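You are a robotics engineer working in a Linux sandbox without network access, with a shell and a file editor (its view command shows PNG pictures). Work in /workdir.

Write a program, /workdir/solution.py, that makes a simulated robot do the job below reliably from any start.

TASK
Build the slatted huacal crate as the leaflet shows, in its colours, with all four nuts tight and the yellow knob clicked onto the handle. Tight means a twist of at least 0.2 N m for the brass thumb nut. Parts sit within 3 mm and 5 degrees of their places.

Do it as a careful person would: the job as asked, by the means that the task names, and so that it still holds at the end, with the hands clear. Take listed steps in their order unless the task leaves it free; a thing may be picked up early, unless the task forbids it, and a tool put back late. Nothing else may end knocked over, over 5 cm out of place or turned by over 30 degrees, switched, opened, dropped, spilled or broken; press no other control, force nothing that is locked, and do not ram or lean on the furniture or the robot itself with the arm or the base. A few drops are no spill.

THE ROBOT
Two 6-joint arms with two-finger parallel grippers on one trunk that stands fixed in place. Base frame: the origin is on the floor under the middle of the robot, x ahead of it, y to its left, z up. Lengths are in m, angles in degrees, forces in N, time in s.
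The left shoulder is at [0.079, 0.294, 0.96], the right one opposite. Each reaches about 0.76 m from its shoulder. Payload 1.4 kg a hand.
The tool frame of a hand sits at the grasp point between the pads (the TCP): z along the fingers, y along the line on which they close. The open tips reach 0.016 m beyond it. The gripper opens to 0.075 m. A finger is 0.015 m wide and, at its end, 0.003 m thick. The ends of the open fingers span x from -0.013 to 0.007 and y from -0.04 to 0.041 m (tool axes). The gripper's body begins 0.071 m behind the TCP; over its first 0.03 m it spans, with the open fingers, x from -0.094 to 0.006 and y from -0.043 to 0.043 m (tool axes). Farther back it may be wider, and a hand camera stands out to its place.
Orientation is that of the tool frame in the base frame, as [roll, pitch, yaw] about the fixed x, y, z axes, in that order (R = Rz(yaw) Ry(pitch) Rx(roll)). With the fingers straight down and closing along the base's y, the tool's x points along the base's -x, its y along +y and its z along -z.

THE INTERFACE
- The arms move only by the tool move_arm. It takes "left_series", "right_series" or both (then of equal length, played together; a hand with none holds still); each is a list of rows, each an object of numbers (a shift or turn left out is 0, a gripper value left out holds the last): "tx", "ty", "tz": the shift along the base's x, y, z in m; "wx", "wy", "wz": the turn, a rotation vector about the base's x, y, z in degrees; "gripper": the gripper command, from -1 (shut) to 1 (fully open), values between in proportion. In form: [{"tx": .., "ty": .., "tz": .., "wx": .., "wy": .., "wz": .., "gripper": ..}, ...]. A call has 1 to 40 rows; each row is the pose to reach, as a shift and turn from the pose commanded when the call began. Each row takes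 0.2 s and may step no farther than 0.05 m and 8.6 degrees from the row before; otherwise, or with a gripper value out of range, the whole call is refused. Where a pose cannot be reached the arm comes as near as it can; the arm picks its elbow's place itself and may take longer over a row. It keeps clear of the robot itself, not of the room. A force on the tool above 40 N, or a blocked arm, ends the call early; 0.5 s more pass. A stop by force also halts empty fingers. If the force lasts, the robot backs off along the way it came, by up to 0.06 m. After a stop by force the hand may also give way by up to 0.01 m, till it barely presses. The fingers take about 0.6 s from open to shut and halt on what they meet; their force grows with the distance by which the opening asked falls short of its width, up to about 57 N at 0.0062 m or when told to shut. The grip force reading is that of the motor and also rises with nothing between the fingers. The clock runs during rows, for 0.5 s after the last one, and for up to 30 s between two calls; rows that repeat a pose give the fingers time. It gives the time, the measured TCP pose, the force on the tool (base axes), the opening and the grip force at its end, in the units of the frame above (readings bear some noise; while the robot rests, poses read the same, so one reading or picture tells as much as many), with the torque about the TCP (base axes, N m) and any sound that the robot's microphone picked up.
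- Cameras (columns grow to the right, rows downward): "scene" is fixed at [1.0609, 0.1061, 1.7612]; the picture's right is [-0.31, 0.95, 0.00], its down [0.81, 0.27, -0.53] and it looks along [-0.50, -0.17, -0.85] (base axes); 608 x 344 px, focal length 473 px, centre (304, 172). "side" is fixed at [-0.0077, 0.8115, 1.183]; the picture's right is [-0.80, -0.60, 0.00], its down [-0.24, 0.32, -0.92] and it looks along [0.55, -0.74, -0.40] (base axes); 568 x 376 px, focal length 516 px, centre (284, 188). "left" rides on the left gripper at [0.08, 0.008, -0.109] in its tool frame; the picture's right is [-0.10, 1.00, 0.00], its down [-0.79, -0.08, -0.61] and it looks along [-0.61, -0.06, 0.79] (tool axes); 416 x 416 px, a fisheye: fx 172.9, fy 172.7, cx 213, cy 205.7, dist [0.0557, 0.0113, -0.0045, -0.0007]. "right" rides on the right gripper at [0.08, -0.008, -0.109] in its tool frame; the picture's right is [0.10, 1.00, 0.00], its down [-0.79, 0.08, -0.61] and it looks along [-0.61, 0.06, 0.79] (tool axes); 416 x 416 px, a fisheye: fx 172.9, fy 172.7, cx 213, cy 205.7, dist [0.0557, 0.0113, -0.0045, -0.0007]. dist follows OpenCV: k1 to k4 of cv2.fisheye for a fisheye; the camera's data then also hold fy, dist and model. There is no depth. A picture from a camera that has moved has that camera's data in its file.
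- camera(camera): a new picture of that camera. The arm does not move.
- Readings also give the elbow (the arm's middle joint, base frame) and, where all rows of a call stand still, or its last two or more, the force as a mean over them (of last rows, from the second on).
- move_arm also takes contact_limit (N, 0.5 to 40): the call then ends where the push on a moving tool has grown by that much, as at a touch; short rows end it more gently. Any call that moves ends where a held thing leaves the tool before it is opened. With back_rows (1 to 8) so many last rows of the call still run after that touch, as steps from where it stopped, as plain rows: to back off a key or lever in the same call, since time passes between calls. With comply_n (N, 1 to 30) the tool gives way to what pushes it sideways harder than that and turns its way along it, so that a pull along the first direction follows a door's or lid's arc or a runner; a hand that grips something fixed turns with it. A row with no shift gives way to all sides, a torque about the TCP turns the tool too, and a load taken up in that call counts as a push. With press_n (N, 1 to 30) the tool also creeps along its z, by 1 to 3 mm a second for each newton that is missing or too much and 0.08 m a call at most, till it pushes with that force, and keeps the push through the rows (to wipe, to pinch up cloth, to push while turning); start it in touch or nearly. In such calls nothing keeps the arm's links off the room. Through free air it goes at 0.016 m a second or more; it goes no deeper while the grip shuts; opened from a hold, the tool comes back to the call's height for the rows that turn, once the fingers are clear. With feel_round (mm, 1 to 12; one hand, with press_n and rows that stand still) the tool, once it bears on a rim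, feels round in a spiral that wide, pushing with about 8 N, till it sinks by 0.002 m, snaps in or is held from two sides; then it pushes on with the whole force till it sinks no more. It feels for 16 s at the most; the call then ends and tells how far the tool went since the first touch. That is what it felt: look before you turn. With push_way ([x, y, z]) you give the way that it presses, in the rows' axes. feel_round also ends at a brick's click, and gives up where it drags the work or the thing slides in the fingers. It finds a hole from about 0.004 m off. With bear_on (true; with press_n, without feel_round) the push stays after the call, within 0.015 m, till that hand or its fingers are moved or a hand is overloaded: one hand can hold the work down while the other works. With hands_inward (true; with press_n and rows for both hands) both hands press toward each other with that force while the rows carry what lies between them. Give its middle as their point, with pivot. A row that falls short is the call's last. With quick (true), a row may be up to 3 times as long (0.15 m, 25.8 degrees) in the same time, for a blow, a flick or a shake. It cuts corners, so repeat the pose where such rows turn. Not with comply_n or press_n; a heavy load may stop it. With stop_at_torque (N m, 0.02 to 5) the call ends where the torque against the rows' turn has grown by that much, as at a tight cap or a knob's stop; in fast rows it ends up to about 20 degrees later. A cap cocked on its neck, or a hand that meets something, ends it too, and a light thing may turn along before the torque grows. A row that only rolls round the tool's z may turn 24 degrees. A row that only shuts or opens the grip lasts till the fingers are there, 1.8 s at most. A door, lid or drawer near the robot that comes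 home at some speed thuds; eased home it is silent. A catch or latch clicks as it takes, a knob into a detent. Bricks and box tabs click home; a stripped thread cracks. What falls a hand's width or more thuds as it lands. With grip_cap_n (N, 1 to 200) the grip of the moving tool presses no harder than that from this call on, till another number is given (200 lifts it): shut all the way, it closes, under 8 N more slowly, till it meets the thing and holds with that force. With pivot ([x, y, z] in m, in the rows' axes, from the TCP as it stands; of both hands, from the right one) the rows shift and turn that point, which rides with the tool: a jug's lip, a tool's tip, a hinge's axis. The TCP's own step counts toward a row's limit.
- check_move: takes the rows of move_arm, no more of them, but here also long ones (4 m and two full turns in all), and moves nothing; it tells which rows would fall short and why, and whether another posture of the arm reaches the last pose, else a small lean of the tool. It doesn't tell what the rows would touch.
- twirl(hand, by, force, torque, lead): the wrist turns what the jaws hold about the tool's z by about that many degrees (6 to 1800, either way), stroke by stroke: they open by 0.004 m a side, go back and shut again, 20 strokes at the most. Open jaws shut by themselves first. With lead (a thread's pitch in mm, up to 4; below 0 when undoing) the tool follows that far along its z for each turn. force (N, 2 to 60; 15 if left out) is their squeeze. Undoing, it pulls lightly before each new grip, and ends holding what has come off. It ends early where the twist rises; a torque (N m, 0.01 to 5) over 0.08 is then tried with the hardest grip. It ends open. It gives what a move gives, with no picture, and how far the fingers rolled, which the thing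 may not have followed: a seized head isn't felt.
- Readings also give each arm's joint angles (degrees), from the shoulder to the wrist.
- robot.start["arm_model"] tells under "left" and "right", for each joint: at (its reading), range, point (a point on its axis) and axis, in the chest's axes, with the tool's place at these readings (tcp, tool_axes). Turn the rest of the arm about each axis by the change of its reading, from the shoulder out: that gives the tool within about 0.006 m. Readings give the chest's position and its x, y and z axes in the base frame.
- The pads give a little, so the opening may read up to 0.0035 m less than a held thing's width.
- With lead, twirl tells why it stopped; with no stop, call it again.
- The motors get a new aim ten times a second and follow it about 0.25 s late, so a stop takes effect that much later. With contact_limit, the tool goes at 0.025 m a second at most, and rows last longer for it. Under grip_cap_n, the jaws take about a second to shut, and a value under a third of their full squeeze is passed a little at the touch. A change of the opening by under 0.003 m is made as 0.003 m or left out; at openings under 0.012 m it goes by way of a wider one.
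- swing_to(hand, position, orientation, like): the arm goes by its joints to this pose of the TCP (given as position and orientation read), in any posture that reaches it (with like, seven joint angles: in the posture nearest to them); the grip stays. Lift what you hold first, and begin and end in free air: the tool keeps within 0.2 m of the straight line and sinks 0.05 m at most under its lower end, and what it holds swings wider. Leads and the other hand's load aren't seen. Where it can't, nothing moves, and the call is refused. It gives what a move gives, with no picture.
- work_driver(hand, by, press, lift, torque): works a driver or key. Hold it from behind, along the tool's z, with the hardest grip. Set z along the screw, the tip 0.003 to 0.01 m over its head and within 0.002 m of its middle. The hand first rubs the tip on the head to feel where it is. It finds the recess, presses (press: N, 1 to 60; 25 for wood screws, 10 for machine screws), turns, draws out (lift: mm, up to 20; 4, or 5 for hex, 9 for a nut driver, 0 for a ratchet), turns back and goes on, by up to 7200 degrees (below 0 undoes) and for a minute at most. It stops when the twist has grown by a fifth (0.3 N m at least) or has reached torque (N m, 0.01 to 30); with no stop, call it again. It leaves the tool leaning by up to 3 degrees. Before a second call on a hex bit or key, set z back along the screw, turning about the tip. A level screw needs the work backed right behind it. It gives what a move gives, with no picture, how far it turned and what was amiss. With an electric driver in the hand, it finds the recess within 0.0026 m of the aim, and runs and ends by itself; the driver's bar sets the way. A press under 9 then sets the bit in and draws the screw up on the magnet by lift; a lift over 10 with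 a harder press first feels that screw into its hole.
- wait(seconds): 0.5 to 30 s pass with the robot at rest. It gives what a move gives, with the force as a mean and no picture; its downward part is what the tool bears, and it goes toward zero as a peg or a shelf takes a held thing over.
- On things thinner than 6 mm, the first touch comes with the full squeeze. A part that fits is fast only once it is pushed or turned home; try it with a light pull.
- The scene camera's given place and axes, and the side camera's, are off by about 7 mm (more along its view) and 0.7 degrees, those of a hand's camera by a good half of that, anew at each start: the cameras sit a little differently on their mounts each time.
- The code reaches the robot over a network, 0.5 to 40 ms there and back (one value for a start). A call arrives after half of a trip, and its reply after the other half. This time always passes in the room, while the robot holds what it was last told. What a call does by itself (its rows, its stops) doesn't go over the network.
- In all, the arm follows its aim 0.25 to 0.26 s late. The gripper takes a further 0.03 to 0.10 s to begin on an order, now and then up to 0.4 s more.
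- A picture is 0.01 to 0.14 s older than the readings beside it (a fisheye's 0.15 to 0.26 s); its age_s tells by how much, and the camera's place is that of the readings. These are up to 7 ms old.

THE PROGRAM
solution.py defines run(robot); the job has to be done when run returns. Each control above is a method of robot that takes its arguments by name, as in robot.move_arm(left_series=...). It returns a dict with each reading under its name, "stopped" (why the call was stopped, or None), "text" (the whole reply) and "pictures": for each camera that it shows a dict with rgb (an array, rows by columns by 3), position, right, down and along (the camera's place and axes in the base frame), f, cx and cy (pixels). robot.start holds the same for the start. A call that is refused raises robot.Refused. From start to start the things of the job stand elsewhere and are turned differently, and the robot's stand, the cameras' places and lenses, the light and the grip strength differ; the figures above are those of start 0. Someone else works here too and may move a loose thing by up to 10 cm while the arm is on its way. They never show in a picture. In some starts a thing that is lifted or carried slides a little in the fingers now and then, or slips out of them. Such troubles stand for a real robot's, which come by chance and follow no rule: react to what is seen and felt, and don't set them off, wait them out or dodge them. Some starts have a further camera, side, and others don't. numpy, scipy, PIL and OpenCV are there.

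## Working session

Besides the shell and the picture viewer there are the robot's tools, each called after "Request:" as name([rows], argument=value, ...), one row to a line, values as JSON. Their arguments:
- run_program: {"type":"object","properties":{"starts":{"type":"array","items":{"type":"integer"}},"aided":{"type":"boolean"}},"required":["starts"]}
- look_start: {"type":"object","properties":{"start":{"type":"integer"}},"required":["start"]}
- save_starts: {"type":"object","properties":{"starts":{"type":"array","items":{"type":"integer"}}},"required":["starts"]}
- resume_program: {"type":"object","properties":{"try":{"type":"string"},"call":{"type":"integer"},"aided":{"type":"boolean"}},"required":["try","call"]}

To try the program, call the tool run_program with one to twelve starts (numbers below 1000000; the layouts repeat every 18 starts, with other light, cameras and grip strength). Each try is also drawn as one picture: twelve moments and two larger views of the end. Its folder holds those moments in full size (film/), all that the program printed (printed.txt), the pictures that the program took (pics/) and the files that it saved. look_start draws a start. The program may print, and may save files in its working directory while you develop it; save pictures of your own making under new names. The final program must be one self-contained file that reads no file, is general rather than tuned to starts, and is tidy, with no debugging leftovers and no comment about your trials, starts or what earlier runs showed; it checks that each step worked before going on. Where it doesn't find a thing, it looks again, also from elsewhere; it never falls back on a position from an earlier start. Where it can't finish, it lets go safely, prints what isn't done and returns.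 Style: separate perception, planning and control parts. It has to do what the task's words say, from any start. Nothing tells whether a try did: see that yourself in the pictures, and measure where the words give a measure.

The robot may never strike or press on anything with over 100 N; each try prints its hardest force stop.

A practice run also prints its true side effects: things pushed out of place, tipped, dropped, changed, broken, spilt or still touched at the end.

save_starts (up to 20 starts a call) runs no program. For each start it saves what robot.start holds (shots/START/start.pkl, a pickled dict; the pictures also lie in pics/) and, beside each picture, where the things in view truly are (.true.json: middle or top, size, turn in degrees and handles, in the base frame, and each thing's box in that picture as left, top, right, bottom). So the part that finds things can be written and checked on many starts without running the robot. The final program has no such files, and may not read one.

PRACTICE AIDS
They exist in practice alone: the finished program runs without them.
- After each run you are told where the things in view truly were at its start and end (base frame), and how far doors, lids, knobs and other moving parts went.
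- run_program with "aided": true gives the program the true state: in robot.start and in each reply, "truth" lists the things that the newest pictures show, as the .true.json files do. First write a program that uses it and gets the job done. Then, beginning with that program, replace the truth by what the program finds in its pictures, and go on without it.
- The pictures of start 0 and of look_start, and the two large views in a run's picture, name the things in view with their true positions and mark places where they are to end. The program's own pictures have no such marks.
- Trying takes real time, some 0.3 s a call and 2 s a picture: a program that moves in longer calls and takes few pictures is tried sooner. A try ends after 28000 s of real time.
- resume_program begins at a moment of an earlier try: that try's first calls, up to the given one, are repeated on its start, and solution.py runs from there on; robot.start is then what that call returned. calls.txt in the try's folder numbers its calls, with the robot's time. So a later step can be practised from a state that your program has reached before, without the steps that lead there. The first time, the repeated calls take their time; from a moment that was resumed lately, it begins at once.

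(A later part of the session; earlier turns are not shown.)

```bash
cd /workdir && sed -n 1,300p src/i_skills.py
```

```text
# --------------------------------------------------------------------------------------
# Control: handling parts
# --------------------------------------------------------------------------------------

PARK = ((0.26, 0.44, 0.97), 25, 8)
SURVEY = (((0.33, 0.45, 0.95), 75, 10), ((0.52, 0.50, 0.93), 15, 35), ((0.55, 0.27, 0.93), 10, 35),
          ((0.48, 0.08, 0.95), -25, 28), ((0.32, 0.08, 0.95), -85, 10), ((0.36, 0.28, 0.93), -50, 5), PARK)
SECOND_SURVEY = (((0.44, 0.40, 0.88), 40, 15), ((0.46, 0.22, 0.95), -10, 15), ((0.30, 0.30, 0.90), 0, 0), ((0.42, 0.56, 0.90), 60, 25))
TIGHT = 0.38
SEARCH = [radius * rot_z(math.radians(angle))[:2, 0] for radius, angles in
          ((0.0, (0,)), (0.0013, (0, 180, 120, 300, 240, 60)), (0.0026, (0, 180, 45, 225, 135, 315))) for angle in angles]


def mirrored(hand, position, heading, lean):
    """A pose that is given for the left hand, for either hand."""
    sign = hand.model.sign
    return hand_pose(np.array(position) * (1, sign, 1), heading * sign, lean)


def has_moved(before, body):
    step = difference(before, body.pose)
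    return norm(step[:3]) > 0.012 or norm(step[3:]) > 0.12


class Worker:
    """Single moves with the hands, each guided and checked by the hand's camera."""

    def __init__(self, hands, scene):
        self.hands, self.scene = hands, scene
        self.away = []

    def other(self, hand):
        return next(h for h in self.hands if h is not hand)

    def room(self, hand):
        return Room(self.scene, [body for body, _ in hand.load])

    def travel(self, hand, goal, opening=None, beside=None):
        """The other hand gets out of the way first, unless the two are to work beside each other."""
        for other in [h for h in self.away if h not in (hand, beside)]:
            self.park(other)
        self.away = [h for h in self.hands if h in (hand, beside)]
        self.go(hand, goal, opening)

    def go(self, hand, goal, opening=None):
        self.come_free(hand)
        if norm(goal[:3, 3] - hand.tool[:3, 3]) > 0.08:
            hand.correct()
        corners = [hand.tool] + plan_route(hand, self.room(hand), goal, max(hand.opening, opening or 0))
        poses = []
        for A, B in zip(corners, corners[1:]):
            if np.abs(A - B).max() > 1e-6:
                poses += [*hand.model.swing(A, B, 0.03 if hand.load else 0.04), B]
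        hand.must_follow(poses or [goal], opening=opening)

    def park(self, hand):
        self.go(hand, mirrored(hand, *PARK))
        self.away = [h for h in self.away if h is not hand]

    def watch(self, hand, body):
        """Look, and give up the step if the body isn't where it was planned for."""
        before = body.pose.copy()
        view = self.scene.look(hand, body)
        if body not in self.scene.bodies or has_moved(before, body):
            raise Setback(f'the {body.kind} part is not where it was')
        return view

    def close_in(self, hand, body, grasp, opening, hover=HOVER, beside=None):
        """Bring the fingers to a tool pose that is given in the body's frame."""
        self.travel(hand, backed(body.pose @ grasp, hover), opening, beside)
        self.watch(hand, body)
        hand.move(backed(body.pose @ grasp, 0.02))
        hand.settle(backed(body.pose @ grasp, 0.02), 0.002, 1)
        self.watch(hand, body)
        hand.settle(backed(body.pose @ grasp, 0.018), 0.0012, 3)
        hand.move(backed(body.pose @ grasp, 0.002), 0.007)
        hand.settle(body.pose @ grasp, 0.0012, 2)

    def withdraw(self, hand, distance=HOVER):
        for T in (backed(hand.tool, share * distance) for share in (1, 0.7, 0.4)):
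            if hand.model.margin(T) > JOINT_MARGIN / 2:
                return hand.move(T, 0.015)

    def pick(self, hand, body, grasp):
        T, width = GRASPS[body.kind].poses[grasp], GRASPS[body.kind].widths[grasp]
        load = [body] + [b for b in self.scene.of_kind('rod') if body.kind == 'rest' and lies_on(b, body)]
        wide = Room(self.scene, load).fits_hand(np.array([backed(body.pose @ T, d) for d in (0, 0.015, 0.03)]), width + PLAY_WIDE).all()
        log('pick', hand.side, body.kind, body.position.round(3), 'grasp', apply(T, PAD)[0].round(3), np.degrees(np.arccos(-T[2, 2])).round(), wide, 't', hand.reading['time_s'])  # dev
        self.close_in(hand, body, T, width + (PLAY_WIDE if wide else PLAY_NARROW))
        log('    at', (own_step(body.pose @ T, hand.tool)[:3] * 1e3).round(1))  # dev
        hand.grip(0)
        log('    width', hand.opening, width)  # dev
        if not -0.006 < hand.opening - width < 0.003:
            hand.grip(width + PLAY_WIDE)
            self.withdraw(hand)
            self.scene.look(hand, body)
            raise Setback(f'the grasp on the {body.kind} part failed')
        hold = pose(apply(inv(hand.tool), body.position) * (1, 0, 1), (round_hold(T) if body.kind in ROUND else inv(T))[:3, :3])
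        hand.carry([(b, hold @ inv(body.pose) @ b.pose) for b in load])
        hand.grasp = grasp
        hand.move(shifted(hand.tool, 0.016 * UP), 0.006)
        self.withdraw(hand, 0.03)

    def let_go(self, hand, play=PLAY_NARROW):
        hand.carry([])
        hand.grip(hand.opening + play + 0.002)

    def put(self, hand, goal):
        body = hand.load[0][0]
        log('put', hand.side, body.kind, goal[:3, 3].round(3), np.degrees(yaw_of(goal)).round())  # dev
        self.travel(hand, backed(goal @ inv(hand.hold), HOVER))
        self.scene.look(hand)
        T = goal @ inv(hand.hold)
        hand.move(shifted(T, 0.012 * UP), 0.012)
        hand.settle(shifted(T, 0.006 * UP), 0.002, 2)
        hand.move(shifted(T, -0.002 * UP), 0.003, touching=True)
        self.let_go(hand)
        for carried in [body] + [b for b in self.scene.loose if b is not body and lies_on(b, body)]:
            carried.pose = pose(np.r_[carried.position[:2], TABLE_Z], rot_z(yaw_of(carried.pose)))
        self.withdraw(hand)
        self.watch(hand, body)

    def pull_floor(self, hand, T, shift, outcome):
        crate = self.scene.crate
        log('pull', hand.side, T[:3, 3].round(3), shift, 'from', state_of(crate.pose), 'to', outcome, 't', hand.reading['time_s'])  # dev
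        self.close_in(hand, crate, inv(crate.pose) @ T, 0.032)
        hand.grip(0, 15)
        if hand.opening > 0.002:
            hand.move(shifted(hand.tool, shift), 0.012)
            crate.pose = pose_of(outcome)
        hand.grip(0.032)
        self.withdraw(hand, 0.06)
        self.scene.look(hand, crate)
        log('    now', state_of(crate.pose))  # dev

    def drag(self, hand, body, T, shift, outcome):
        """Pull a slat over the table with the shut fingertips pressed into one of its holes."""
        log('drag', hand.side, body.kind, T[:3, 3].round(3), shift, 'from', state_of(body.pose), 'to', outcome, 't', hand.reading['time_s'])  # dev
        self.close_in(hand, body, inv(body.pose) @ T, 0.0)
        pressed = shifted(hand.tool, -0.012 * UP)
        hand.must_follow([*line(hand.tool, pressed, 0.004, 1), *line(pressed, shifted(pressed, shift), 0.01, 1)], touching=True)
        body.pose = pose_of(outcome)
        hand.move(shifted(hand.tool, HOVER * UP), 0.015)
        self.scene.look(hand, body)
        log('    now', state_of(body.pose))  # dev

    # ---- slats onto the posts ----

    def fitted(self, body, place):
        self.scene.loose.remove(body)
        self.scene.crate.add(body.kind, place)
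        for hand in self.hands:
            hand.carry([])

    def offsets(self, body, place):
        return lead_offsets(body, self.scene.crate.pose @ place)

    def tool_for(self, hand, place, gap, aside=(0, 0)):
        """The tool's pose that holds its load this far short of a place on the crate. A rod is swung aside, not shifted."""
        kind = hand.load[0][0].kind
        shift = leads(kind)[1] @ (*aside, gap)
        return self.scene.crate.pose @ place @ (swung if kind == 'rod' else pose)(shift) @ inv(hand.hold)

    def line_up(self, hand, place, lift):
        """Bring the load's holes over their posts at this height."""
        for _ in range(5):
            offsets = self.offsets(hand.load[0][0], place) - lift * UP
            log('    over', (offsets * 1e3).round(1).ravel())  # dev
            if norm(offsets[:, :2], axis=1).max() < 0.0008 and np.abs(offsets[:, 2]).max() < 0.004:
                return
            T = self.tool_for(hand, place, lift + 0.004 * (norm(offsets, axis=1).max() > 0.01))
            hand.approach(T)
            self.watch(hand, self.scene.crate)

    def peck(self, hand, place, rim, aside, depth=0.008):
        """Push the load lightly against a rim, and tell how far short of it the load seems to stop."""
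        body, T = hand.load[0][0], self.tool_for(hand, place, rim + 0.005, aside)
        back = unit(T[:3, 3] - self.tool_for(hand, place, rim, aside)[:3, 3])
        gap = self.offsets(body, place)[:, 2].min() - rim
        if gap < 0.002:
            hand.must_follow([shifted(hand.tool, (0.006 - gap) * back)], touching=True)
        if gap < 0.002 or norm(self.offsets(body, place)[:, :2] - aside, axis=1).max() > 0.0008:
            hand.approach(T)
        hand.move(shifted(T, -(0.005 + depth) * back), 0.002, touching=True)
        log('    peck', (np.array(aside) * 1e3).round(1), ((self.offsets(body, place) - rim * UP) * 1e3).round(1).ravel(), hand.force)  # dev
        return self.offsets(body, place)[:, 2].max() - rim

    def lift_off(self, hand, place, rim):
        hand.move(shifted(hand.tool, (rim + 0.006 - self.offsets(hand.load[0][0], place)[:, 2].min()) * UP), 0.006)
        self.scene.look(hand, self.scene.crate)

    def pass_ends(self, hand, place, top):
        """Try the slat here and there till it is on the ends of both posts."""
        for k, aside in enumerate(SEARCH + SEARCH[:7]):
            if k % 3 == 1:
                self.lift_off(hand, place, top)
            if k == 0 or k % 3 == 1:
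                self.line_up(hand, place, top + 0.004)
            if self.peck(hand, place, top, 1.4 * aside, 0.013) < -0.006:
                return
        raise Setback('a slat would not go on the posts')

    def pass_shoulders(self, hand, place, rim):
        """Wobble the slat past the ends of the threads."""
        for size in (0.004, 0.005, 0.004, 0.005, 0.006, 0.004, 0.005, 0.006):
            T = self.tool_for(hand, place, rim)
            hand.must_follow([*wobbling(T, size), *[shifted(T, -depth * UP) for depth in (0.005, 0.009, 0.013, 0.013)]], touching=True)
            heights = self.offsets(hand.load[0][0], place)[:, 2] - rim
            log('    down', size * 1e3, (heights * 1e3).round(1), np.round(hand.force))  # dev
            if heights.max() < -0.006:
                return
            self.lift_off(hand, place, rim)
        raise Setback('a slat sticks at the threads')

    def thread(self, hand, place):
        """Set the held slat on two posts and lead it down to its place."""
        crate, body = self.scene.crate, hand.load[0][0]
        top = POST_TOP - place[2, 3]
        log('thread', hand.side, body.kind, place[:3, 3], 't', hand.reading['time_s'])  # dev
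        self.travel(hand, self.tool_for(hand, place, top + 0.022))
        self.watch(hand, crate)
        self.pass_ends(hand, place, top)
        self.pass_shoulders(hand, place, top - THREAD)
        drop, _ = lowest_release(hand.model, self.room(hand), crate.pose @ place, inv(hand.hold), hand.opening + 0.002)
        hand.follow([*line(hand.tool, self.tool_for(hand, place, drop - 0.002), 0.008, 1)], touching=True, contact_limit=15)
        log('    led', drop, (self.offsets(body, place) * 1e3).round(1).ravel())  # dev
        if self.offsets(body, place)[:, 2].max() > drop + 0.007:
            hand.must_follow([*wobbling(self.tool_for(hand, place, drop), 0.003), self.tool_for(hand, place, drop - 0.003)], touching=True)
            log('    again', drop, (self.offsets(body, place) * 1e3).round(1).ravel())  # dev
        if self.offsets(body, place)[:, 2].max() > drop + 0.007:
            raise Setback('a slat sticks on the posts')
        self.fitted(body, place)
        self.let_go(hand)
        hand.move(shifted(hand.tool, (top + 0.012 - drop) * UP), 0.02)
        self.scene.look(hand, crate)

    # ---- nuts ----

    def find_post(self, hand, place):
        """A first touch beside the bore tells how low the nut hangs; then try here and there till it sinks."""
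        crate, body = self.scene.crate, hand.load[0][0]
        for _ in range(3):
            self.watch(hand, crate)
            self.line_up(hand, place, THREAD + 0.006)
            height = self.peck(hand, place, THREAD, (0, 0.005))
            sight = body.position + NUT_H / 2 * UP - (hand.tool @ hand.mount)[:3, 3]
            hand.carry([(body, inv(hand.tool) @ shifted(body.pose, -np.clip(height, -0.005, 0.007) * sight / sight[2]))])
            hand.move(shifted(hand.tool, 0.008 * UP), 0.004)
            hand.approach(self.tool_for(hand, place, THREAD + 0.006))
            self.watch(hand, crate)
            if any(self.peck(hand, place, THREAD, aside) < -0.0027 for aside in SEARCH):
                return
            hand.move(shifted(hand.tool, 0.012 * UP), 0.004)
        raise Setback('a nut would not go on its post')

    def start_nut(self, hand, seat):
        """Set the held nut on a post and give it a first turn."""
        body = hand.load[0][0]
        places = plan_stroke(hand.model, self.scene.crate, seat, inv(hand.hold))[3:]
        log('nut', hand.side, seat[:3, 3], len(places), 't', hand.reading['time_s'])  # dev
        self.travel(hand, self.tool_for(hand, places[0], THREAD + 0.018))
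        self.find_post(hand, places[0])
        hand.must_follow([self.tool_for(hand, place, THREAD - 0.01) for place in places[::2]], touching=True)
        log('    turned', (self.offsets(body, seat)[0] * 1e3).round(1), hand.force, hand.torque)  # dev
        hand.move(shifted(hand.tool, 0.001 * UP), touching=True)
        self.fitted(body, shifted(seat, NUT_TRAVEL * UP))
        self.let_go(hand)
        self.withdraw(hand, 0.025)

    def stroke(self, hand, seat, places, pace, force, torque):
        """Take the nut anew and turn it through these places; the angle turned, and whether the torque stopped it."""
        crate = self.scene.crate
        self.watch(hand, crate)
        hand.settle(crate.pose @ places[0] @ NUT_GRIP, 0.0012, 2)
        hand.grip(0, force)
        if abs(hand.opening - 2 * NUT_R) > 0.004:
            if hand.opening < 2 * NUT_COLLAR_R:
                crate.take_off(seat, 0.01)
            raise Setback('a nut is not where it should be')
        start, way = hand.tool, [shifted(crate.pose @ place @ NUT_GRIP, -0.001 * UP) for place in places]
        free = hand.follow([T for A, B in zip(way, way[1:]) for T in line(A, B, 1, pace)], touching=True, stop_at_torque=torque)
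        turned = (yaw_of(start) - yaw_of(hand.tool) + 0.3) % (2 * math.pi) - 0.3
        log('    stroke', round(math.degrees(turned)), 'w', hand.opening, hand.force, hand.torque, (hand.reading['stopped'] or '')[:60], (state_of(crate.pose) * (1e3, 1e3, 57.3)).round(1), hand.reading['time_s'], hand.reading.get('heard', ''))  # dev
        stiff = 'torque' in (hand.reading['stopped'] or '') or hand.torque[2] > torque + 0.03
        self.let_go(hand)
        return turned, stiff

    def turn_back(self, hand, places):
        """With the fingers open round the nut, go back to the first of its places."""
        way = self.scene.crate.pose @ places @ NUT_GRIP
        now = np.argmin([norm(rotvec(inv(hand.tool) @ T)) for T in way])
        hand.must_follow([*way[now::-5], way[0], way[0]], quick=True)

    def reach_nut(self, hand, place, beside=None):
        crate = self.scene.crate
        self.close_in(hand, crate, place @ NUT_GRIP, 2 * NUT_R + PLAY_NARROW + 0.002, 0.03, beside)

    def run_down(self, hand, seat):
```

```bash
cd /workdir && sed -n 301,500p src/i_skills.py
```

```text
        """Turn a nut down its thread till it bears."""
        crate, lift = self.scene.crate, NUT_TRAVEL
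        log('run down', hand.side, seat[:3, 3])  # dev
        self.reach_nut(hand, shifted(plan_stroke(hand.model, crate, seat, NUT_GRIP)[0], lift * UP))
        for _ in range(24):
            places = pose(lift * UP) @ plan_stroke(hand.model, crate, seat, NUT_GRIP)
            self.turn_back(hand, places)
            turned, stiff = self.stroke(hand, seat, places[::2], 0.15, 20, 0.12)
            lift = max(0.0, lift - PITCH * turned / (2 * math.pi))
            if stiff:
                break
        self.withdraw(hand, 0.025)
        log('    lift', lift)  # dev
        crate.take_off(seat, 0.01)
        crate.add('nut', seat)

    def tighten(self, hand, seat, helper):
        """Tighten a nut that bears, while the other hand holds the crate; True once it has twice withstood the torque."""
        places = plan_stroke(hand.model, self.scene.crate, seat, NUT_GRIP)
        strokes = [places[max(0, len(places) // 2 + first):][:7] for first in (-9, -4, 2)]
        log('tighten', hand.side, seat[:3, 3])  # dev
        self.reach_nut(hand, strokes[0][0], helper)
        withstood = 0
        for places in strokes * 3:
            if withstood < 2:
                withstood += self.stroke(hand, seat, places, 0.03, 200, TIGHT)[1]
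        self.withdraw(hand, 0.03)
        return withstood == 2

    def hold_crate(self, hand, beside=None):
        """Take the nearer lug and bear down on it a little."""
        self.close_in(hand, self.scene.crate, plan_lug_grasp(hand, self.scene), LUG_W + PLAY_WIDE, beside=beside)
        hand.grip(0)
        log('hold', hand.side, hand.opening)  # dev
        hand.move(shifted(hand.tool, -0.008 * UP), 0.004, touching=True)

    def release_crate(self, hand):
        hand.move(shifted(hand.tool, 0.001 * UP), 0.004, touching=True)
        self.let_go(hand, PLAY_WIDE)
        self.withdraw(hand)

    # ---- the handle ----

    def pass_eye(self, hand, seat, rim, aim):
        """Try the rod here and there till it goes well past a lug's face."""
        for aside in aim + 1.5 * np.array(SEARCH * 2):
            hand.approach(self.tool_for(hand, seat, rim + 0.007, aside))
            self.watch(hand, self.scene.crate)
            if self.peck(hand, seat, rim, aside, 0.012) < -0.005:
                hand.move(self.tool_for(hand, seat, rim - 0.024, aside), 0.004, touching=True)
                log('      pushed', ((self.offsets(hand.load[0][0], seat)[0] - rim * UP) * 1e3).round(1), hand.force)  # dev
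                if self.offsets(hand.load[0][0], seat)[0, 2] < rim - 0.015:
                    return
            hand.move(self.tool_for(hand, seat, rim + 0.007, aside), 0.004, touching=True)
        raise Setback('the rod would not go into an eye')

    def push_rod(self, hand, seat, gap, aim, pace):
        hand.move(self.tool_for(hand, seat, gap, aim), pace, touching=True, contact_limit=12)
        self.watch(hand, self.scene.crate)
        log('      at', (self.offsets(hand.load[0][0], seat)[0] * 1e3).round(1), hand.force)  # dev
        if self.offsets(hand.load[0][0], seat)[0, 2] > gap + 0.016:
            raise Setback('the rod sticks in an eye')

    def insert_rod(self, hand, seat):
        """Lead the held rod through both eyes while the other hand holds the crate."""
        crate, body, helper = self.scene.crate, hand.load[0][0], self.other(hand)
        first, second = ROD_L - HEAD_L, SPIGOT + LUG_T
        log('rod', hand.side, 't', hand.reading['time_s'])  # dev
        self.travel(hand, self.tool_for(hand, seat, first + 0.025))
        self.hold_crate(helper, hand)
        self.scene.look(helper, crate)
        self.watch(hand, crate)
        self.line_up(hand, seat, first + 0.007)
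        # The tip sinks as it presses, so it is aimed a little high.
        aim = ((0.0015 * UP - tip_shift(self.watch(hand, crate), body)) @ leads('rod')[1])[:2]
        self.pass_eye(hand, seat, first, aim)
        for gap in (0.14, 0.085, second + 0.014):
            self.push_rod(hand, seat, gap, aim, 0.01)
        self.pass_eye(hand, seat, second, aim)
        self.push_rod(hand, seat, -0.008, aim, 0.004)
        self.fitted(body, seat)
        self.let_go(hand)
        self.release_crate(helper)
        self.withdraw(hand)

    def find_tip(self, hand, seat):
        """Try the knob here and there till it goes onto the rod's tip; the pictures tell, for the crate may give way instead."""
        self.line_up(hand, seat, SPIGOT + 0.006)
        for aside in SEARCH * 2:
            self.peck(hand, seat, SPIGOT, 1.3 * aside, 0.012)
            self.watch(hand, self.scene.crate)
            log('      seen', ((self.offsets(hand.load[0][0], seat)[0] - SPIGOT * UP) * 1e3).round(1))  # dev
            if self.offsets(hand.load[0][0], seat)[0, 2] < SPIGOT - 0.003:
                return
        raise Setback("the knob would not go onto the rod's tip")

    def click_on(self, hand, rod_seat):
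        """Push the held knob on the rod's tip while the other hand pushes against it at the rod's head."""
        crate, body, seat, helper = self.scene.crate, hand.load[0][0], rod_seat @ KNOB_SEAT, self.other(hand)
        log('knob', hand.side, 't', hand.reading['time_s'])  # dev
        self.travel(hand, self.tool_for(hand, seat, SPIGOT + 0.025))
        self.close_in(helper, crate, rod_seat @ GRASPS['rod'].poses[-1], 2 * HEAD_R + PLAY_WIDE, beside=hand)
        helper.grip(0)
        log('    head', helper.opening)  # dev
        if abs(helper.opening - 2 * HEAD_R) > 0.005:
            raise Setback("the rod's head is not where it should be")
        along = (crate.pose @ rod_seat)[:3, 0]
        helper.move(shifted(helper.tool, 0.008 * along), 0.003, touching=True)
        self.scene.look(hand, crate)
        self.find_tip(hand, seat)
        if not press_together(hand, helper, along):
            raise Setback('the knob did not click')
        self.fitted(body, seat)
        for step in (self.let_go, self.withdraw):
            step(hand)
            step(helper)

    def move_crate(self, hand, grasp, goal):
        """Slide the finished crate over the table by its handle."""
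        crate = self.scene.crate
        log('crate', hand.side, state_of(goal))  # dev
        self.close_in(hand, crate, grasp, 2 * ROD_R + PLAY_WIDE)
        hand.grip(0)
        if abs(hand.opening - 2 * ROD_R) > 0.005:
            raise Setback('the grasp on the handle failed')
        hand.must_follow([shifted(T, 0.003 * UP) for T in line(hand.tool, goal @ grasp, 0.012, 0.05)], touching=True)
        hand.move(shifted(hand.tool, -0.002 * UP), touching=True)
        crate.pose = pose_of(state_of(hand.tool @ inv(grasp)))
        self.let_go(hand, PLAY_WIDE)
        self.withdraw(hand)
        self.scene.look(hand, crate)

    # ---- after a setback ----

    def come_free(self, hand):
        """Let go of whatever a hand holds fast, or draw its load back out of the crate."""
        if hand.shut and not hand.load:
            self.let_go(hand, PLAY_WIDE)
            self.withdraw(hand)
        elif hand.load:
            body, crate = hand.load[0][0], Room(self.scene, self.scene.loose)
            back, points = body.pose[:3, :3] @ leads(body.kind)[1][:, 2], outline_points(body.shape)
            clear = [d for d in np.arange(0, 0.27, 0.01) if crate.clear(shifted(body.pose, d * back + 0.003 * UP), points, 0)]
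            if clear and clear[0] > 0:
                log('  draw back', clear[0])  # dev
                hand.move(shifted(hand.tool, (clear[0] + 0.008) * back), 0.006, touching=True)

    def back_off(self, hand):
        """Get a hand and its load out of whatever they were at."""
        if hand.load and hand.opening < 0.006:
            log('  lost', hand.load[0][0].kind)  # dev
            self.scene.loose = [b for b in self.scene.loose if b not in dict(hand.load)]
            hand.carry([])
        if hand.shut:
            self.come_free(hand)
        elif hand in self.away:
            self.withdraw(hand)

    def look_round(self, wanted):
        """Look over the table from one place after another till a part of this kind turns up."""
        for spec, hand in itertools.product(SURVEY + SECOND_SURVEY, self.hands):
            if wanted in self.scene.missing() and not hand.load:
                with contextlib.suppress(Setback):
                    self.go(hand, mirrored(hand, *spec))
                    self.scene.look(hand)


def press_together(hand, helper, along):
    """Push the hands toward each other, harder and harder, while both stay where they are; True at a snap."""
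    pair, ways = (hand, helper), (-along, along)
    starts, aims = [h.tool for h in pair], [h.aim for h in pair]
    pushes, snapped = [np.zeros(6), np.zeros(6)], False
    for _ in range(14):
        errors = [difference(h.tool, T) for h, T in zip(pair, starts)]
        closed = (errors[0] - errors[1])[:3] @ along
        errors[0][:3] -= closed * along
        for h, push, error, way in zip(pair, pushes, errors, ways):
            push += 0.8 * error + np.r_[0.007 * way + 0.0007 * h.force[2] * UP, 0, 0, 0]
        reading = move_together(pair, [displaced(T, push) for T, push in zip(aims, pushes)])
        log('    press %.1f' % (closed * 1e3), hand.force, helper.force, (errors[0][:3] * 1e3).round(1), (errors[1][:3] * 1e3).round(1), (reading['stopped'] or '')[:70], reading.get('heard'))  # dev
        snapped = heard(reading, 'snap') or heard(reading, 'click')
        if snapped or not ran_through(reading) or norm(hand.force) > 35:
            break
    move_together(pair, aims)
    log('    eased %.1f' % (1e3 * (difference(hand.tool, starts[0]) - difference(helper.tool, starts[1]))[:3] @ along), hand.force, helper.force)  # dev
    return snapped


def wobbling(T, size):
    """Poses that sink through a pose while they cross over it to and fro and twist a little."""
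    return [displaced(T, np.r_[size * math.sin(k * math.pi / 3) * rot_z(0.19 * k)[:, 0] + (0.003 - 0.00022 * k) * UP,
                               0, 0, 4.4 * size * math.sin(0.72 * k)]) for k in range(1, 37)]


def lies_on(rod, rest):
    if (rod.kind, rest.kind) != ('rod', 'rest'):
        return False
    offset = apply(inv(rest.pose), rod.position)
    return abs(offset[0]) < 0.05 and abs(offset[1]) < 0.008
```

```bash
cd /workdir && cat src/j_job.py; cat exp/base.py exp/run2.py
```

```text
# --------------------------------------------------------------------------------------
# The job
# --------------------------------------------------------------------------------------

MOST_STEPS, MOST_SETBACKS = 150, 9


def take_shots(hands, poses):
    shots = []
    for hand in hands:
        for spec in poses:
            T = mirrored(hand, *spec)
            hand.follow([*hand.model.swing(hand.tool, T, 0.04), T], opening=0)
            shots.append(Shot(hand))
    return shots


def map_shots(hands, shots):
    """Calibrate both arms by the survey shots; returns the parts that they show."""
    rough = [(shot, slats) for shot in shots for slats in [rough_slats(shot.view)] if slats]
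    Calibration(hands, [shot for shot, _ in rough]).by_edges([slats for _, slats in rough], (7, 6, 4, 3, 2, 1.5))
    calibration = Calibration(hands, shots)
    for shot, T in zip(shots, calibration.cameras(calibration.errors)):
        shot.view.pose = T
        shot.found = find(shot.view, KIT)
    for gate in (0, 0.02, 0.01):
        calibration.by_pairs(gate)
    bodies = [body.may_slide(0.01, 0.05) for body in merge_findings(shots)]
    calibration.by_edges([[b for b in bodies if norm(b.position - shot.view.pose[:3, 3]) < 0.5] for shot in shots], (6, 4, 3, 2, 1.5))
    return bodies


def survey(hands):
    """Look over the table from above, and from more places if the floor doesn't show."""
    shots = []
    for poses in (SURVEY, SECOND_SURVEY + (PARK,)):
        shots += take_shots(hands, poses)
        bodies = map_shots(hands, shots)
        if any(body.kind == 'floor' for body in bodies):
            return Scene(bodies, *table_maps([shot.view for shot in shots], bodies))
    return None


def area_of(states, outline, margin):
    area = np.zeros(MAP_SIZE, np.uint8)
    for points in placed(np.asarray(states), outline):
        cv2.fillConvexPoly(area, cv2.convexHull(np.column_stack(cells(points)[::-1]).astype(np.int32)), 1)
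    return cv2.dilate(area, disc(margin)) > 0


class Job:
    """Decides on the next step from what is known to be done."""

    def __init__(self, hands, scene):
        self.hands, self.scene, self.worker = hands, scene, Worker(hands, scene)
        near_edge = MAP_CORNER[0] + MAP_CELL * scene.table[:, cells((0, 0))[1]].argmax()
        self.station = np.array([max(0.37, near_edge + 0.08), 0.035, math.pi / 2])
        self.tight, self.rest_home, self.setbacks = set(), None, 0

    def usual_takers(self, body):
        grasps = GRASPS[body.kind]
        if body.kind == 'rod':
            return [(hand, grasps.poses[g], grasps.widths[g]) for _, hand, g, _ in self.rod_options(pose_of(self.station))]
        return [(hand, grasps.poses[g], grasps.widths[g]) for hand in self.hands for g in np.argsort(grasps.costs)[:4]]

    def shift(self, body, wanted, reserved, later=None):
        """Move a part to a better spot, the rod together with its rest; False if there is no way to."""
        for rest in [rest for rest in self.scene.of_kind('rest') if lies_on(body, rest)]:
            body, wanted = rest, [(hand, inv(rest.pose) @ body.pose @ T, width) for hand, T, width in wanted]
        if body.kind == 'rest' and self.rest_home is None:
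            self.rest_home = body.pose.copy()
        relay = plan_relay(self.scene, self.hands, body, wanted, reserved, later)
        if relay:
            hand, grasp, spot = relay
            self.worker.pick(hand, body, grasp)
            self.worker.put(hand, pose(spot[:3, 3], (spot @ GRASPS[body.kind].poses[grasp] @ hand.hold)[:3, :3]))
            return True
        drag = plan_finger_drag(self.scene, self.hands, body) if body.kind in LAYERS else None
        if drag:
            self.worker.drag(drag[0], body, *drag[1:])
        return bool(drag)

    def put_down(self, hand):
        """Put what a hand holds on the nearest free spot."""
        load = [body for body, _ in hand.load]
        reserved = area_of([state_of(self.scene.crate.pose), self.station], DECK_OUTLINE, 0.02)
        spots = free_spots(self.scene, load[0], load, reserved)
        spots[:, 2, 3] += max(0.0, 0.002 - apply(inv(hand.hold), TIP_CORNERS)[:, 2].min())
        poses = spots @ inv(hand.hold)
        costs = reach_costs(hand.model, poses) + 5 * norm(poses[:, :3, 3] - hand.tool[:3, 3], axis=1)
        best = np.argsort(costs)[:300]
        costs = costs[best] + grasp_costs(hand.model, Room(self.scene, load), poses[best], np.full(len(best), hand.opening + 0.002))
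        if not np.isfinite(costs).any():
            raise Setback('there is no room to put a part down')
        self.worker.put(hand, spots[best[costs.argmin()]])

    def bring_floor(self):
        """Clear one part out of the floor's way, or pull the floor nearer to its station. False once it is there."""
        scene, state = self.scene, state_of(self.scene.crate.pose)
        pull, passed = None, [state]
        if station_miss(state, self.station) > 1:
            for strokes in plan_floor_strokes(scene, self.hands, self.station)[:40]:
                pull = plan_post_pull(scene, self.hands, *strokes[0])
                if pull:
                    passed = np.vstack([states for _, _, states in strokes])
                    break
            else:
                raise Setback('the floor is out of reach')
        around = area_of([self.station], DECK_OUTLINE, 0.02)
        in_the_way = around | area_of(passed, DECK_OUTLINE, 0.003)
        reserved = area_of(np.vstack([passed, np.linspace(state, self.station, 8)]), DECK_OUTLINE, 0.045)
        later = later_room(scene, pose_of(self.station))
        blockers = [b for b in scene.loose if in_the_way[cells(apply(b.pose, b.shape.edges[:, :3]))].any()
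                    or not pull and b.kind != 'rest' and norm(b.position[:2] - self.station[:2]) < 0.22 and boxed_in(self.hands, later, b)]
        blockers = [next((rod for rod in scene.of_kind('rod') if lies_on(rod, b)), b) for b in blockers]
        for body in sorted(dict.fromkeys(blockers), key=lambda b: (b.kind != 'rod', b.position[0])):
            if self.shift(body, self.usual_takers(body), reserved, later):
                return True
            log('  cannot shift', body.kind)  # dev
        if pull:
            self.worker.pull_floor(*pull, np.r_[strokes[0][1], 0], strokes[0][2][-1])
        return bool(pull)

    def fetch(self, kind, options):
        """Pick up a part for the cheapest of the options (cost, hand, grasp, place) and return hand and place.

        Where none can be had so, bring one nearer and return None."""
        scene, grasps = self.scene, GRASPS[kind]
        for hand in [hand for hand in self.hands if hand.load]:
            fitting = [o for o in options if hand.load[0][0].kind == kind and o[1] is hand and o[2] == hand.grasp]
            if fitting and (self.setbacks % 3 or kind == 'rod'):
                return hand, min(fitting, key=lambda o: o[0])[3]
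            return self.put_down(hand)
        if not scene.of_kind(kind):
            self.worker.look_round(kind)
        bodies = scene.of_kind(kind)
        if not bodies or not options:
            raise Setback(f'there is no {kind} part to be had')
        costs = {(hand, body): pick_costs(hand, scene, body) for hand in self.hands for body in bodies}
        _, body, (_, hand, grasp, place) = min(((o[0] + costs[o[1], b][o[2]], b, o) for o in options for b in bodies), key=lambda c: c[0])
        if np.isfinite(costs[hand, body][grasp]):
            self.worker.pick(hand, body, grasp)
            return hand, place
        best = sorted(options, key=lambda o: o[0] + grasps.costs[o[2]])
        wanted = [(h, grasps.poses[g], grasps.widths[g]) for hand in self.hands for _, h, g, _ in [o for o in best if o[1] is hand][:6]]
        reserved = area_of([state_of(scene.crate.pose)], DECK_OUTLINE, 0.02)
        for body in sorted(bodies, key=lambda b: min(hand.model.distance(b.position) for hand in self.hands)):
            if self.shift(body, wanted, reserved):
                return None
        raise Setback(f'no {kind} part is within reach')

    def add_slat(self, kind, places):
        crate, grasps, room = self.scene.crate, GRASPS[kind], Room(self.scene)
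        options = [(lowest_release(hand.model, room, crate.pose @ place, grasps.poses[g], grasps.widths[g])[1], hand, g, place)
                   for hand in self.hands for place in places for g in np.flatnonzero(grasps.costs < 0.8)]
        taken = self.fetch(kind, [option for option in options if np.isfinite(option[0])])
        if taken:
            self.worker.thread(*taken)

    def add_nut(self, seats):
        crate, grasps, options = self.scene.crate, GRASPS['nut'], []
        for hand, seat, (first, lean) in itertools.product(self.hands, seats, enumerate(LEANS)):
            stroke = len(plan_stroke(hand.model, crate, seat, grasps.poses[first])) if 18 <= lean <= 39 else 0
            if stroke >= 22:
                options += [(20 / stroke, hand, g, seat) for g in range(first, len(grasps.costs), len(LEANS))]
        taken = self.fetch('nut', options)
        if taken:
            self.worker.start_nut(*taken)

    def turner(self, seat):
        """The hand that best turns the nut at this seat."""
        crate = self.scene.crate
        return max(self.hands, key=lambda hand: len(plan_stroke(hand.model, crate, seat, NUT_GRIP))
                   - 100 * hand.model.distance(apply(crate.pose, seat[:3, 3])))

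    def tighten_nuts(self, numbers):
        hand = self.turner(NUT_SEATS[numbers[0]])
        helper = self.worker.other(hand)
        self.worker.hold_crate(helper)
        for number in [n for n in numbers if self.turner(NUT_SEATS[n]) is hand]:
            if self.worker.tighten(hand, NUT_SEATS[number], helper):
                self.tight.add(number)
            else:
                self.scene.crate.take_off(NUT_SEATS[number], 0.01)
                self.scene.crate.add('nut', STARTED_NUTS[number])
        self.worker.release_crate(helper)

    def rod_options(self, crate_pose):
        """The hand leans so far that its camera sees the rod's tip between the fingers."""
        grasps = GRASPS['rod']
        options = [(sliding_cost(hand.model, crate_pose @ seat, 'rod', inv(T), ROD_L + 0.01), hand, g, seat)
                   for hand in self.hands for seat in ROD_SEATS for g, T in enumerate(grasps.poses)
                   if LEANS[g] > 30 and (crate_pose @ seat)[1, 0] * hand.model.sign < 0]
        return [option for option in options if np.isfinite(option[0])]

    def add_rod(self):
        taken = self.fetch('rod', self.rod_options(self.scene.crate.pose))
        if taken:
            self.worker.insert_rod(*taken)

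    def add_knob(self, rod_seat):
        crate, grasps = self.scene.crate, GRASPS['knob']
        hand = next(hand for hand in self.hands if (crate.pose @ rod_seat)[1, 0] * hand.model.sign > 0)
        options = [(sliding_cost(hand.model, crate.pose @ rod_seat @ KNOB_SEAT, 'knob', round_hold(T), SPIGOT + 0.03), hand, g, rod_seat)
                   for g, T in enumerate(grasps.poses) if round_hold(T)[2, 0] < -0.3]
        taken = self.fetch('knob', [option for option in options if np.isfinite(option[0])])
        if taken:
            self.worker.click_on(*taken)

    def rest_is_home(self):
        return self.rest_home is None or any(norm(difference(rest.pose, self.rest_home) * np.repeat([1, 0.1], 3)) < 0.025
                                             for rest in self.scene.of_kind('rest'))

    def return_rest(self):
        """The rod's rest goes back to where it stood; the crate makes room for it first."""
        scene, grasps, home = self.scene, GRASPS['rest'], self.rest_home
        place, outline = [state_of(home)], rim(REST_L / 2, REST_W / 2)
        if area_of(place, outline, 0.035)[cells(apply(scene.crate.pose, DECK_OUTLINE))].any():
            return self.worker.move_crate(*plan_crate_move(scene, self.hands, area_of(place, outline, 0.055)))
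        room = Room(scene, scene.of_kind('rest'))
        options = [(cost, hand, g, home) for hand in self.hands
                   for g, cost in enumerate(grasp_costs(hand.model, room, home @ grasps.poses, grasps.widths)) if np.isfinite(cost)]
        taken = self.fetch('rest', options)
        if taken:
            self.worker.put(*taken)

    def tasks(self):
        """What is left to do, in the leaflet's order: a name and an action that brings it a step further."""
        crate = self.scene.crate
        for layer, kind in enumerate(LAYERS):
            places = crate.free(slat_places(layer))
            if places:
                yield f'layer {layer + 1} of the slats', functools.partial(self.add_slat, kind, places + [T @ HALF_TURN for T in places])
        for seat, started in zip(NUT_SEATS, STARTED_NUTS):
            if not crate.free([started]):
                yield 'running a nut down', functools.partial(self.worker.run_down, self.turner(seat), seat)
        if crate.free(NUT_SEATS):
            yield 'setting the nuts on', functools.partial(self.add_nut, crate.free(NUT_SEATS))
        if len(self.tight) < len(POSTS):
            yield 'tightening the nuts', functools.partial(self.tighten_nuts, sorted(set(range(len(POSTS))) - self.tight))
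        if not crate.place_of('rod'):
            yield 'the handle rod', self.add_rod
        if not crate.place_of('knob'):
            yield 'the knob', lambda: self.add_knob(crate.place_of('rod')[0])
        if not self.rest_is_home():
            yield "putting the rod's rest back", self.return_rest

    def step(self):
        """Do the next thing that the job needs. False when nothing is left."""
        if not (self.scene.crate.parts or any(hand.load for hand in self.hands)) and self.bring_floor():
            return True
        for _, action in self.tasks():
            action()
            return True
        return False

    def work(self, refusal):
        """Go on step by step till all is done, or till setbacks leave no hope of getting further."""
        for _ in range(MOST_STEPS):
            before = len(self.scene.crate.parts), len(self.tight)
            try:
                if not self.step():
                    return
            except (Setback, refusal) as setback:
                print(f'Setback: {setback}')
                log('SETBACK', self.hands[0].robot.n, setback)  # dev
                self.setbacks += 1
                for hand in sorted(self.hands, key=lambda hand: not hand.load):
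                    with contextlib.suppress(Setback, refusal):
                        self.worker.back_off(hand)
            if (len(self.scene.crate.parts), len(self.tight)) > before:
                self.setbacks = 0
            if self.setbacks >= MOST_SETBACKS:
                return

    def finish(self, refusal):
        """Put down what is still held, and take the hands clear."""
        for hand in sorted(self.hands, key=lambda hand: not hand.load):
            with contextlib.suppress(Setback, refusal):
                if hand.load:
                    self.put_down(hand)
            with contextlib.suppress(Setback, refusal):
                if hand.load:
                    self.worker.let_go(hand)
                    self.worker.withdraw(hand)
                self.worker.park(hand)


def run(robot):
    hands = [Hand(robot, side) for side in ('left', 'right')]
    scene = survey(hands)
    if scene is None:
        print("Nothing is done: the crate's floor was not found.")
        return
    job = Job(hands, scene)
    try:
        job.work(robot.Refused)
    finally:
        job.finish(robot.Refused)
    left = list(dict.fromkeys(name for name, _ in job.tasks()))
    print(f"Not done: {', '.join(left)}." if left else 'The crate is built.')

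import pickle, time, os
np.set_printoptions(precision=4, suppress=True, linewidth=170)
class Rec:
    """development recorder"""
    def __init__(self, robot):
        self._r=robot; self.start=robot.start; self.Refused=robot.Refused; self.n=0
        self.f=open('log.pkl','wb'); self._put('start',{},robot.start)
    def _put(self,name,kw,r):
        r=dict(r); r['pictures']={c:dict({k:v for k,v in p.items() if k!='rgb'},png=cv2.imencode('.png',p['rgb'])[1]) for c,p in r.get('pictures',{}).items()}
        pickle.dump((self.n,name,kw,r),self.f); self.f.flush()
    def __getattr__(self,name):
        fn=getattr(self._r,name)
        def call(**kw):
            r=fn(**kw); self.n+=1; self._put(name,kw,r); return r
        return call

_logf=open('dev.txt','w')
def log(*a): print(*a,file=_logf); _logf.flush()

import traceback, glob
exec_src=None
def dump_state(job, robot):
    sc = job.scene; B = sc.bodies
    d = dict(hands=[dict(errors=h.model.errors, drift=h.model.drift, lag=h.lag, mount=h.mount, aim=h.aim, reading={k: v for k, v in h.reading.items() if k != 'pictures'},
                         grasp=h.grasp, shut=h.shut, load=[(B.index(b), T) for b, T in h.load]) for h in job.hands],
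             bodies=[(b.kind, b.pose) for b in B], parts=sc.crate.parts, table=np.packbits(sc.table), clutter=np.packbits(sc.clutter),
             away=[h.side for h in job.worker.away],
             extra={k: v for k, v in vars(job).items() if k not in ('hands', 'scene', 'worker')})
    pickle.dump(d, open('state_%d.pkl' % robot.n, 'wb'))
def load_state(robot, path):
    d = pickle.load(open(path, 'rb')); hands = []
    un = lambda a: np.unpackbits(a).reshape(MAP_SIZE) > 0
    sc = Scene([Body(k, T) for k, T in d['bodies']], un(d['table']), un(d['clutter']))
    for k, T in d['parts']: sc.crate.add(k, T)
    for side, s in zip(('left', 'right'), d['hands']):
        h = Hand.__new__(Hand); h.robot, h.side, h.model = robot, side, ArmModel(side)
        h.model.set_errors(s['errors']); h.model.drift = s['drift']; h.lag, h.mount, h.aim, h.reading = s['lag'], s['mount'], s['aim'], s['reading']
        h.load = [(sc.bodies[i], T) for i, T in s['load']]; h.grasp = s.get('grasp'); h.shut = s.get('shut', bool(h.load)); hands.append(h)
    job = Job(hands, sc); job.worker.away = [h for h in hands if h.side in d['away']]
    vars(job).update(d['extra'])
    return job
_run, _step = run, Job.step
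def step(job):
    robot = job.hands[0].robot
    dump_state(job, robot); log('== step call', robot.n, 'cpu', round(time.process_time()), 't', max(h.reading['time_s'] for h in job.hands))
    Job.last = job
    if robot.n > MAXCALLS: return False
    return _step(job)
Job.step = step
def run(robot):
    robot = Rec(robot)
    try:
        if robot.start['time_s'] > 1:
            robot.n = RESUME[1]; job = load_state(robot, '/workdir/runs/%s/state_%d.pkl' % RESUME)
            job.work(robot.Refused); job.finish(robot.Refused); print('left:', [name for name, _ in job.tasks()][:1])
        else:
            _run(robot)
    except Exception:
        log(traceback.format_exc()); print(traceback.format_exc()[-400:])
    job = Job.last; dump_state(job, robot); log('== end call', robot.n); print('calls', robot.n)
    robot.camera(camera='scene')
```

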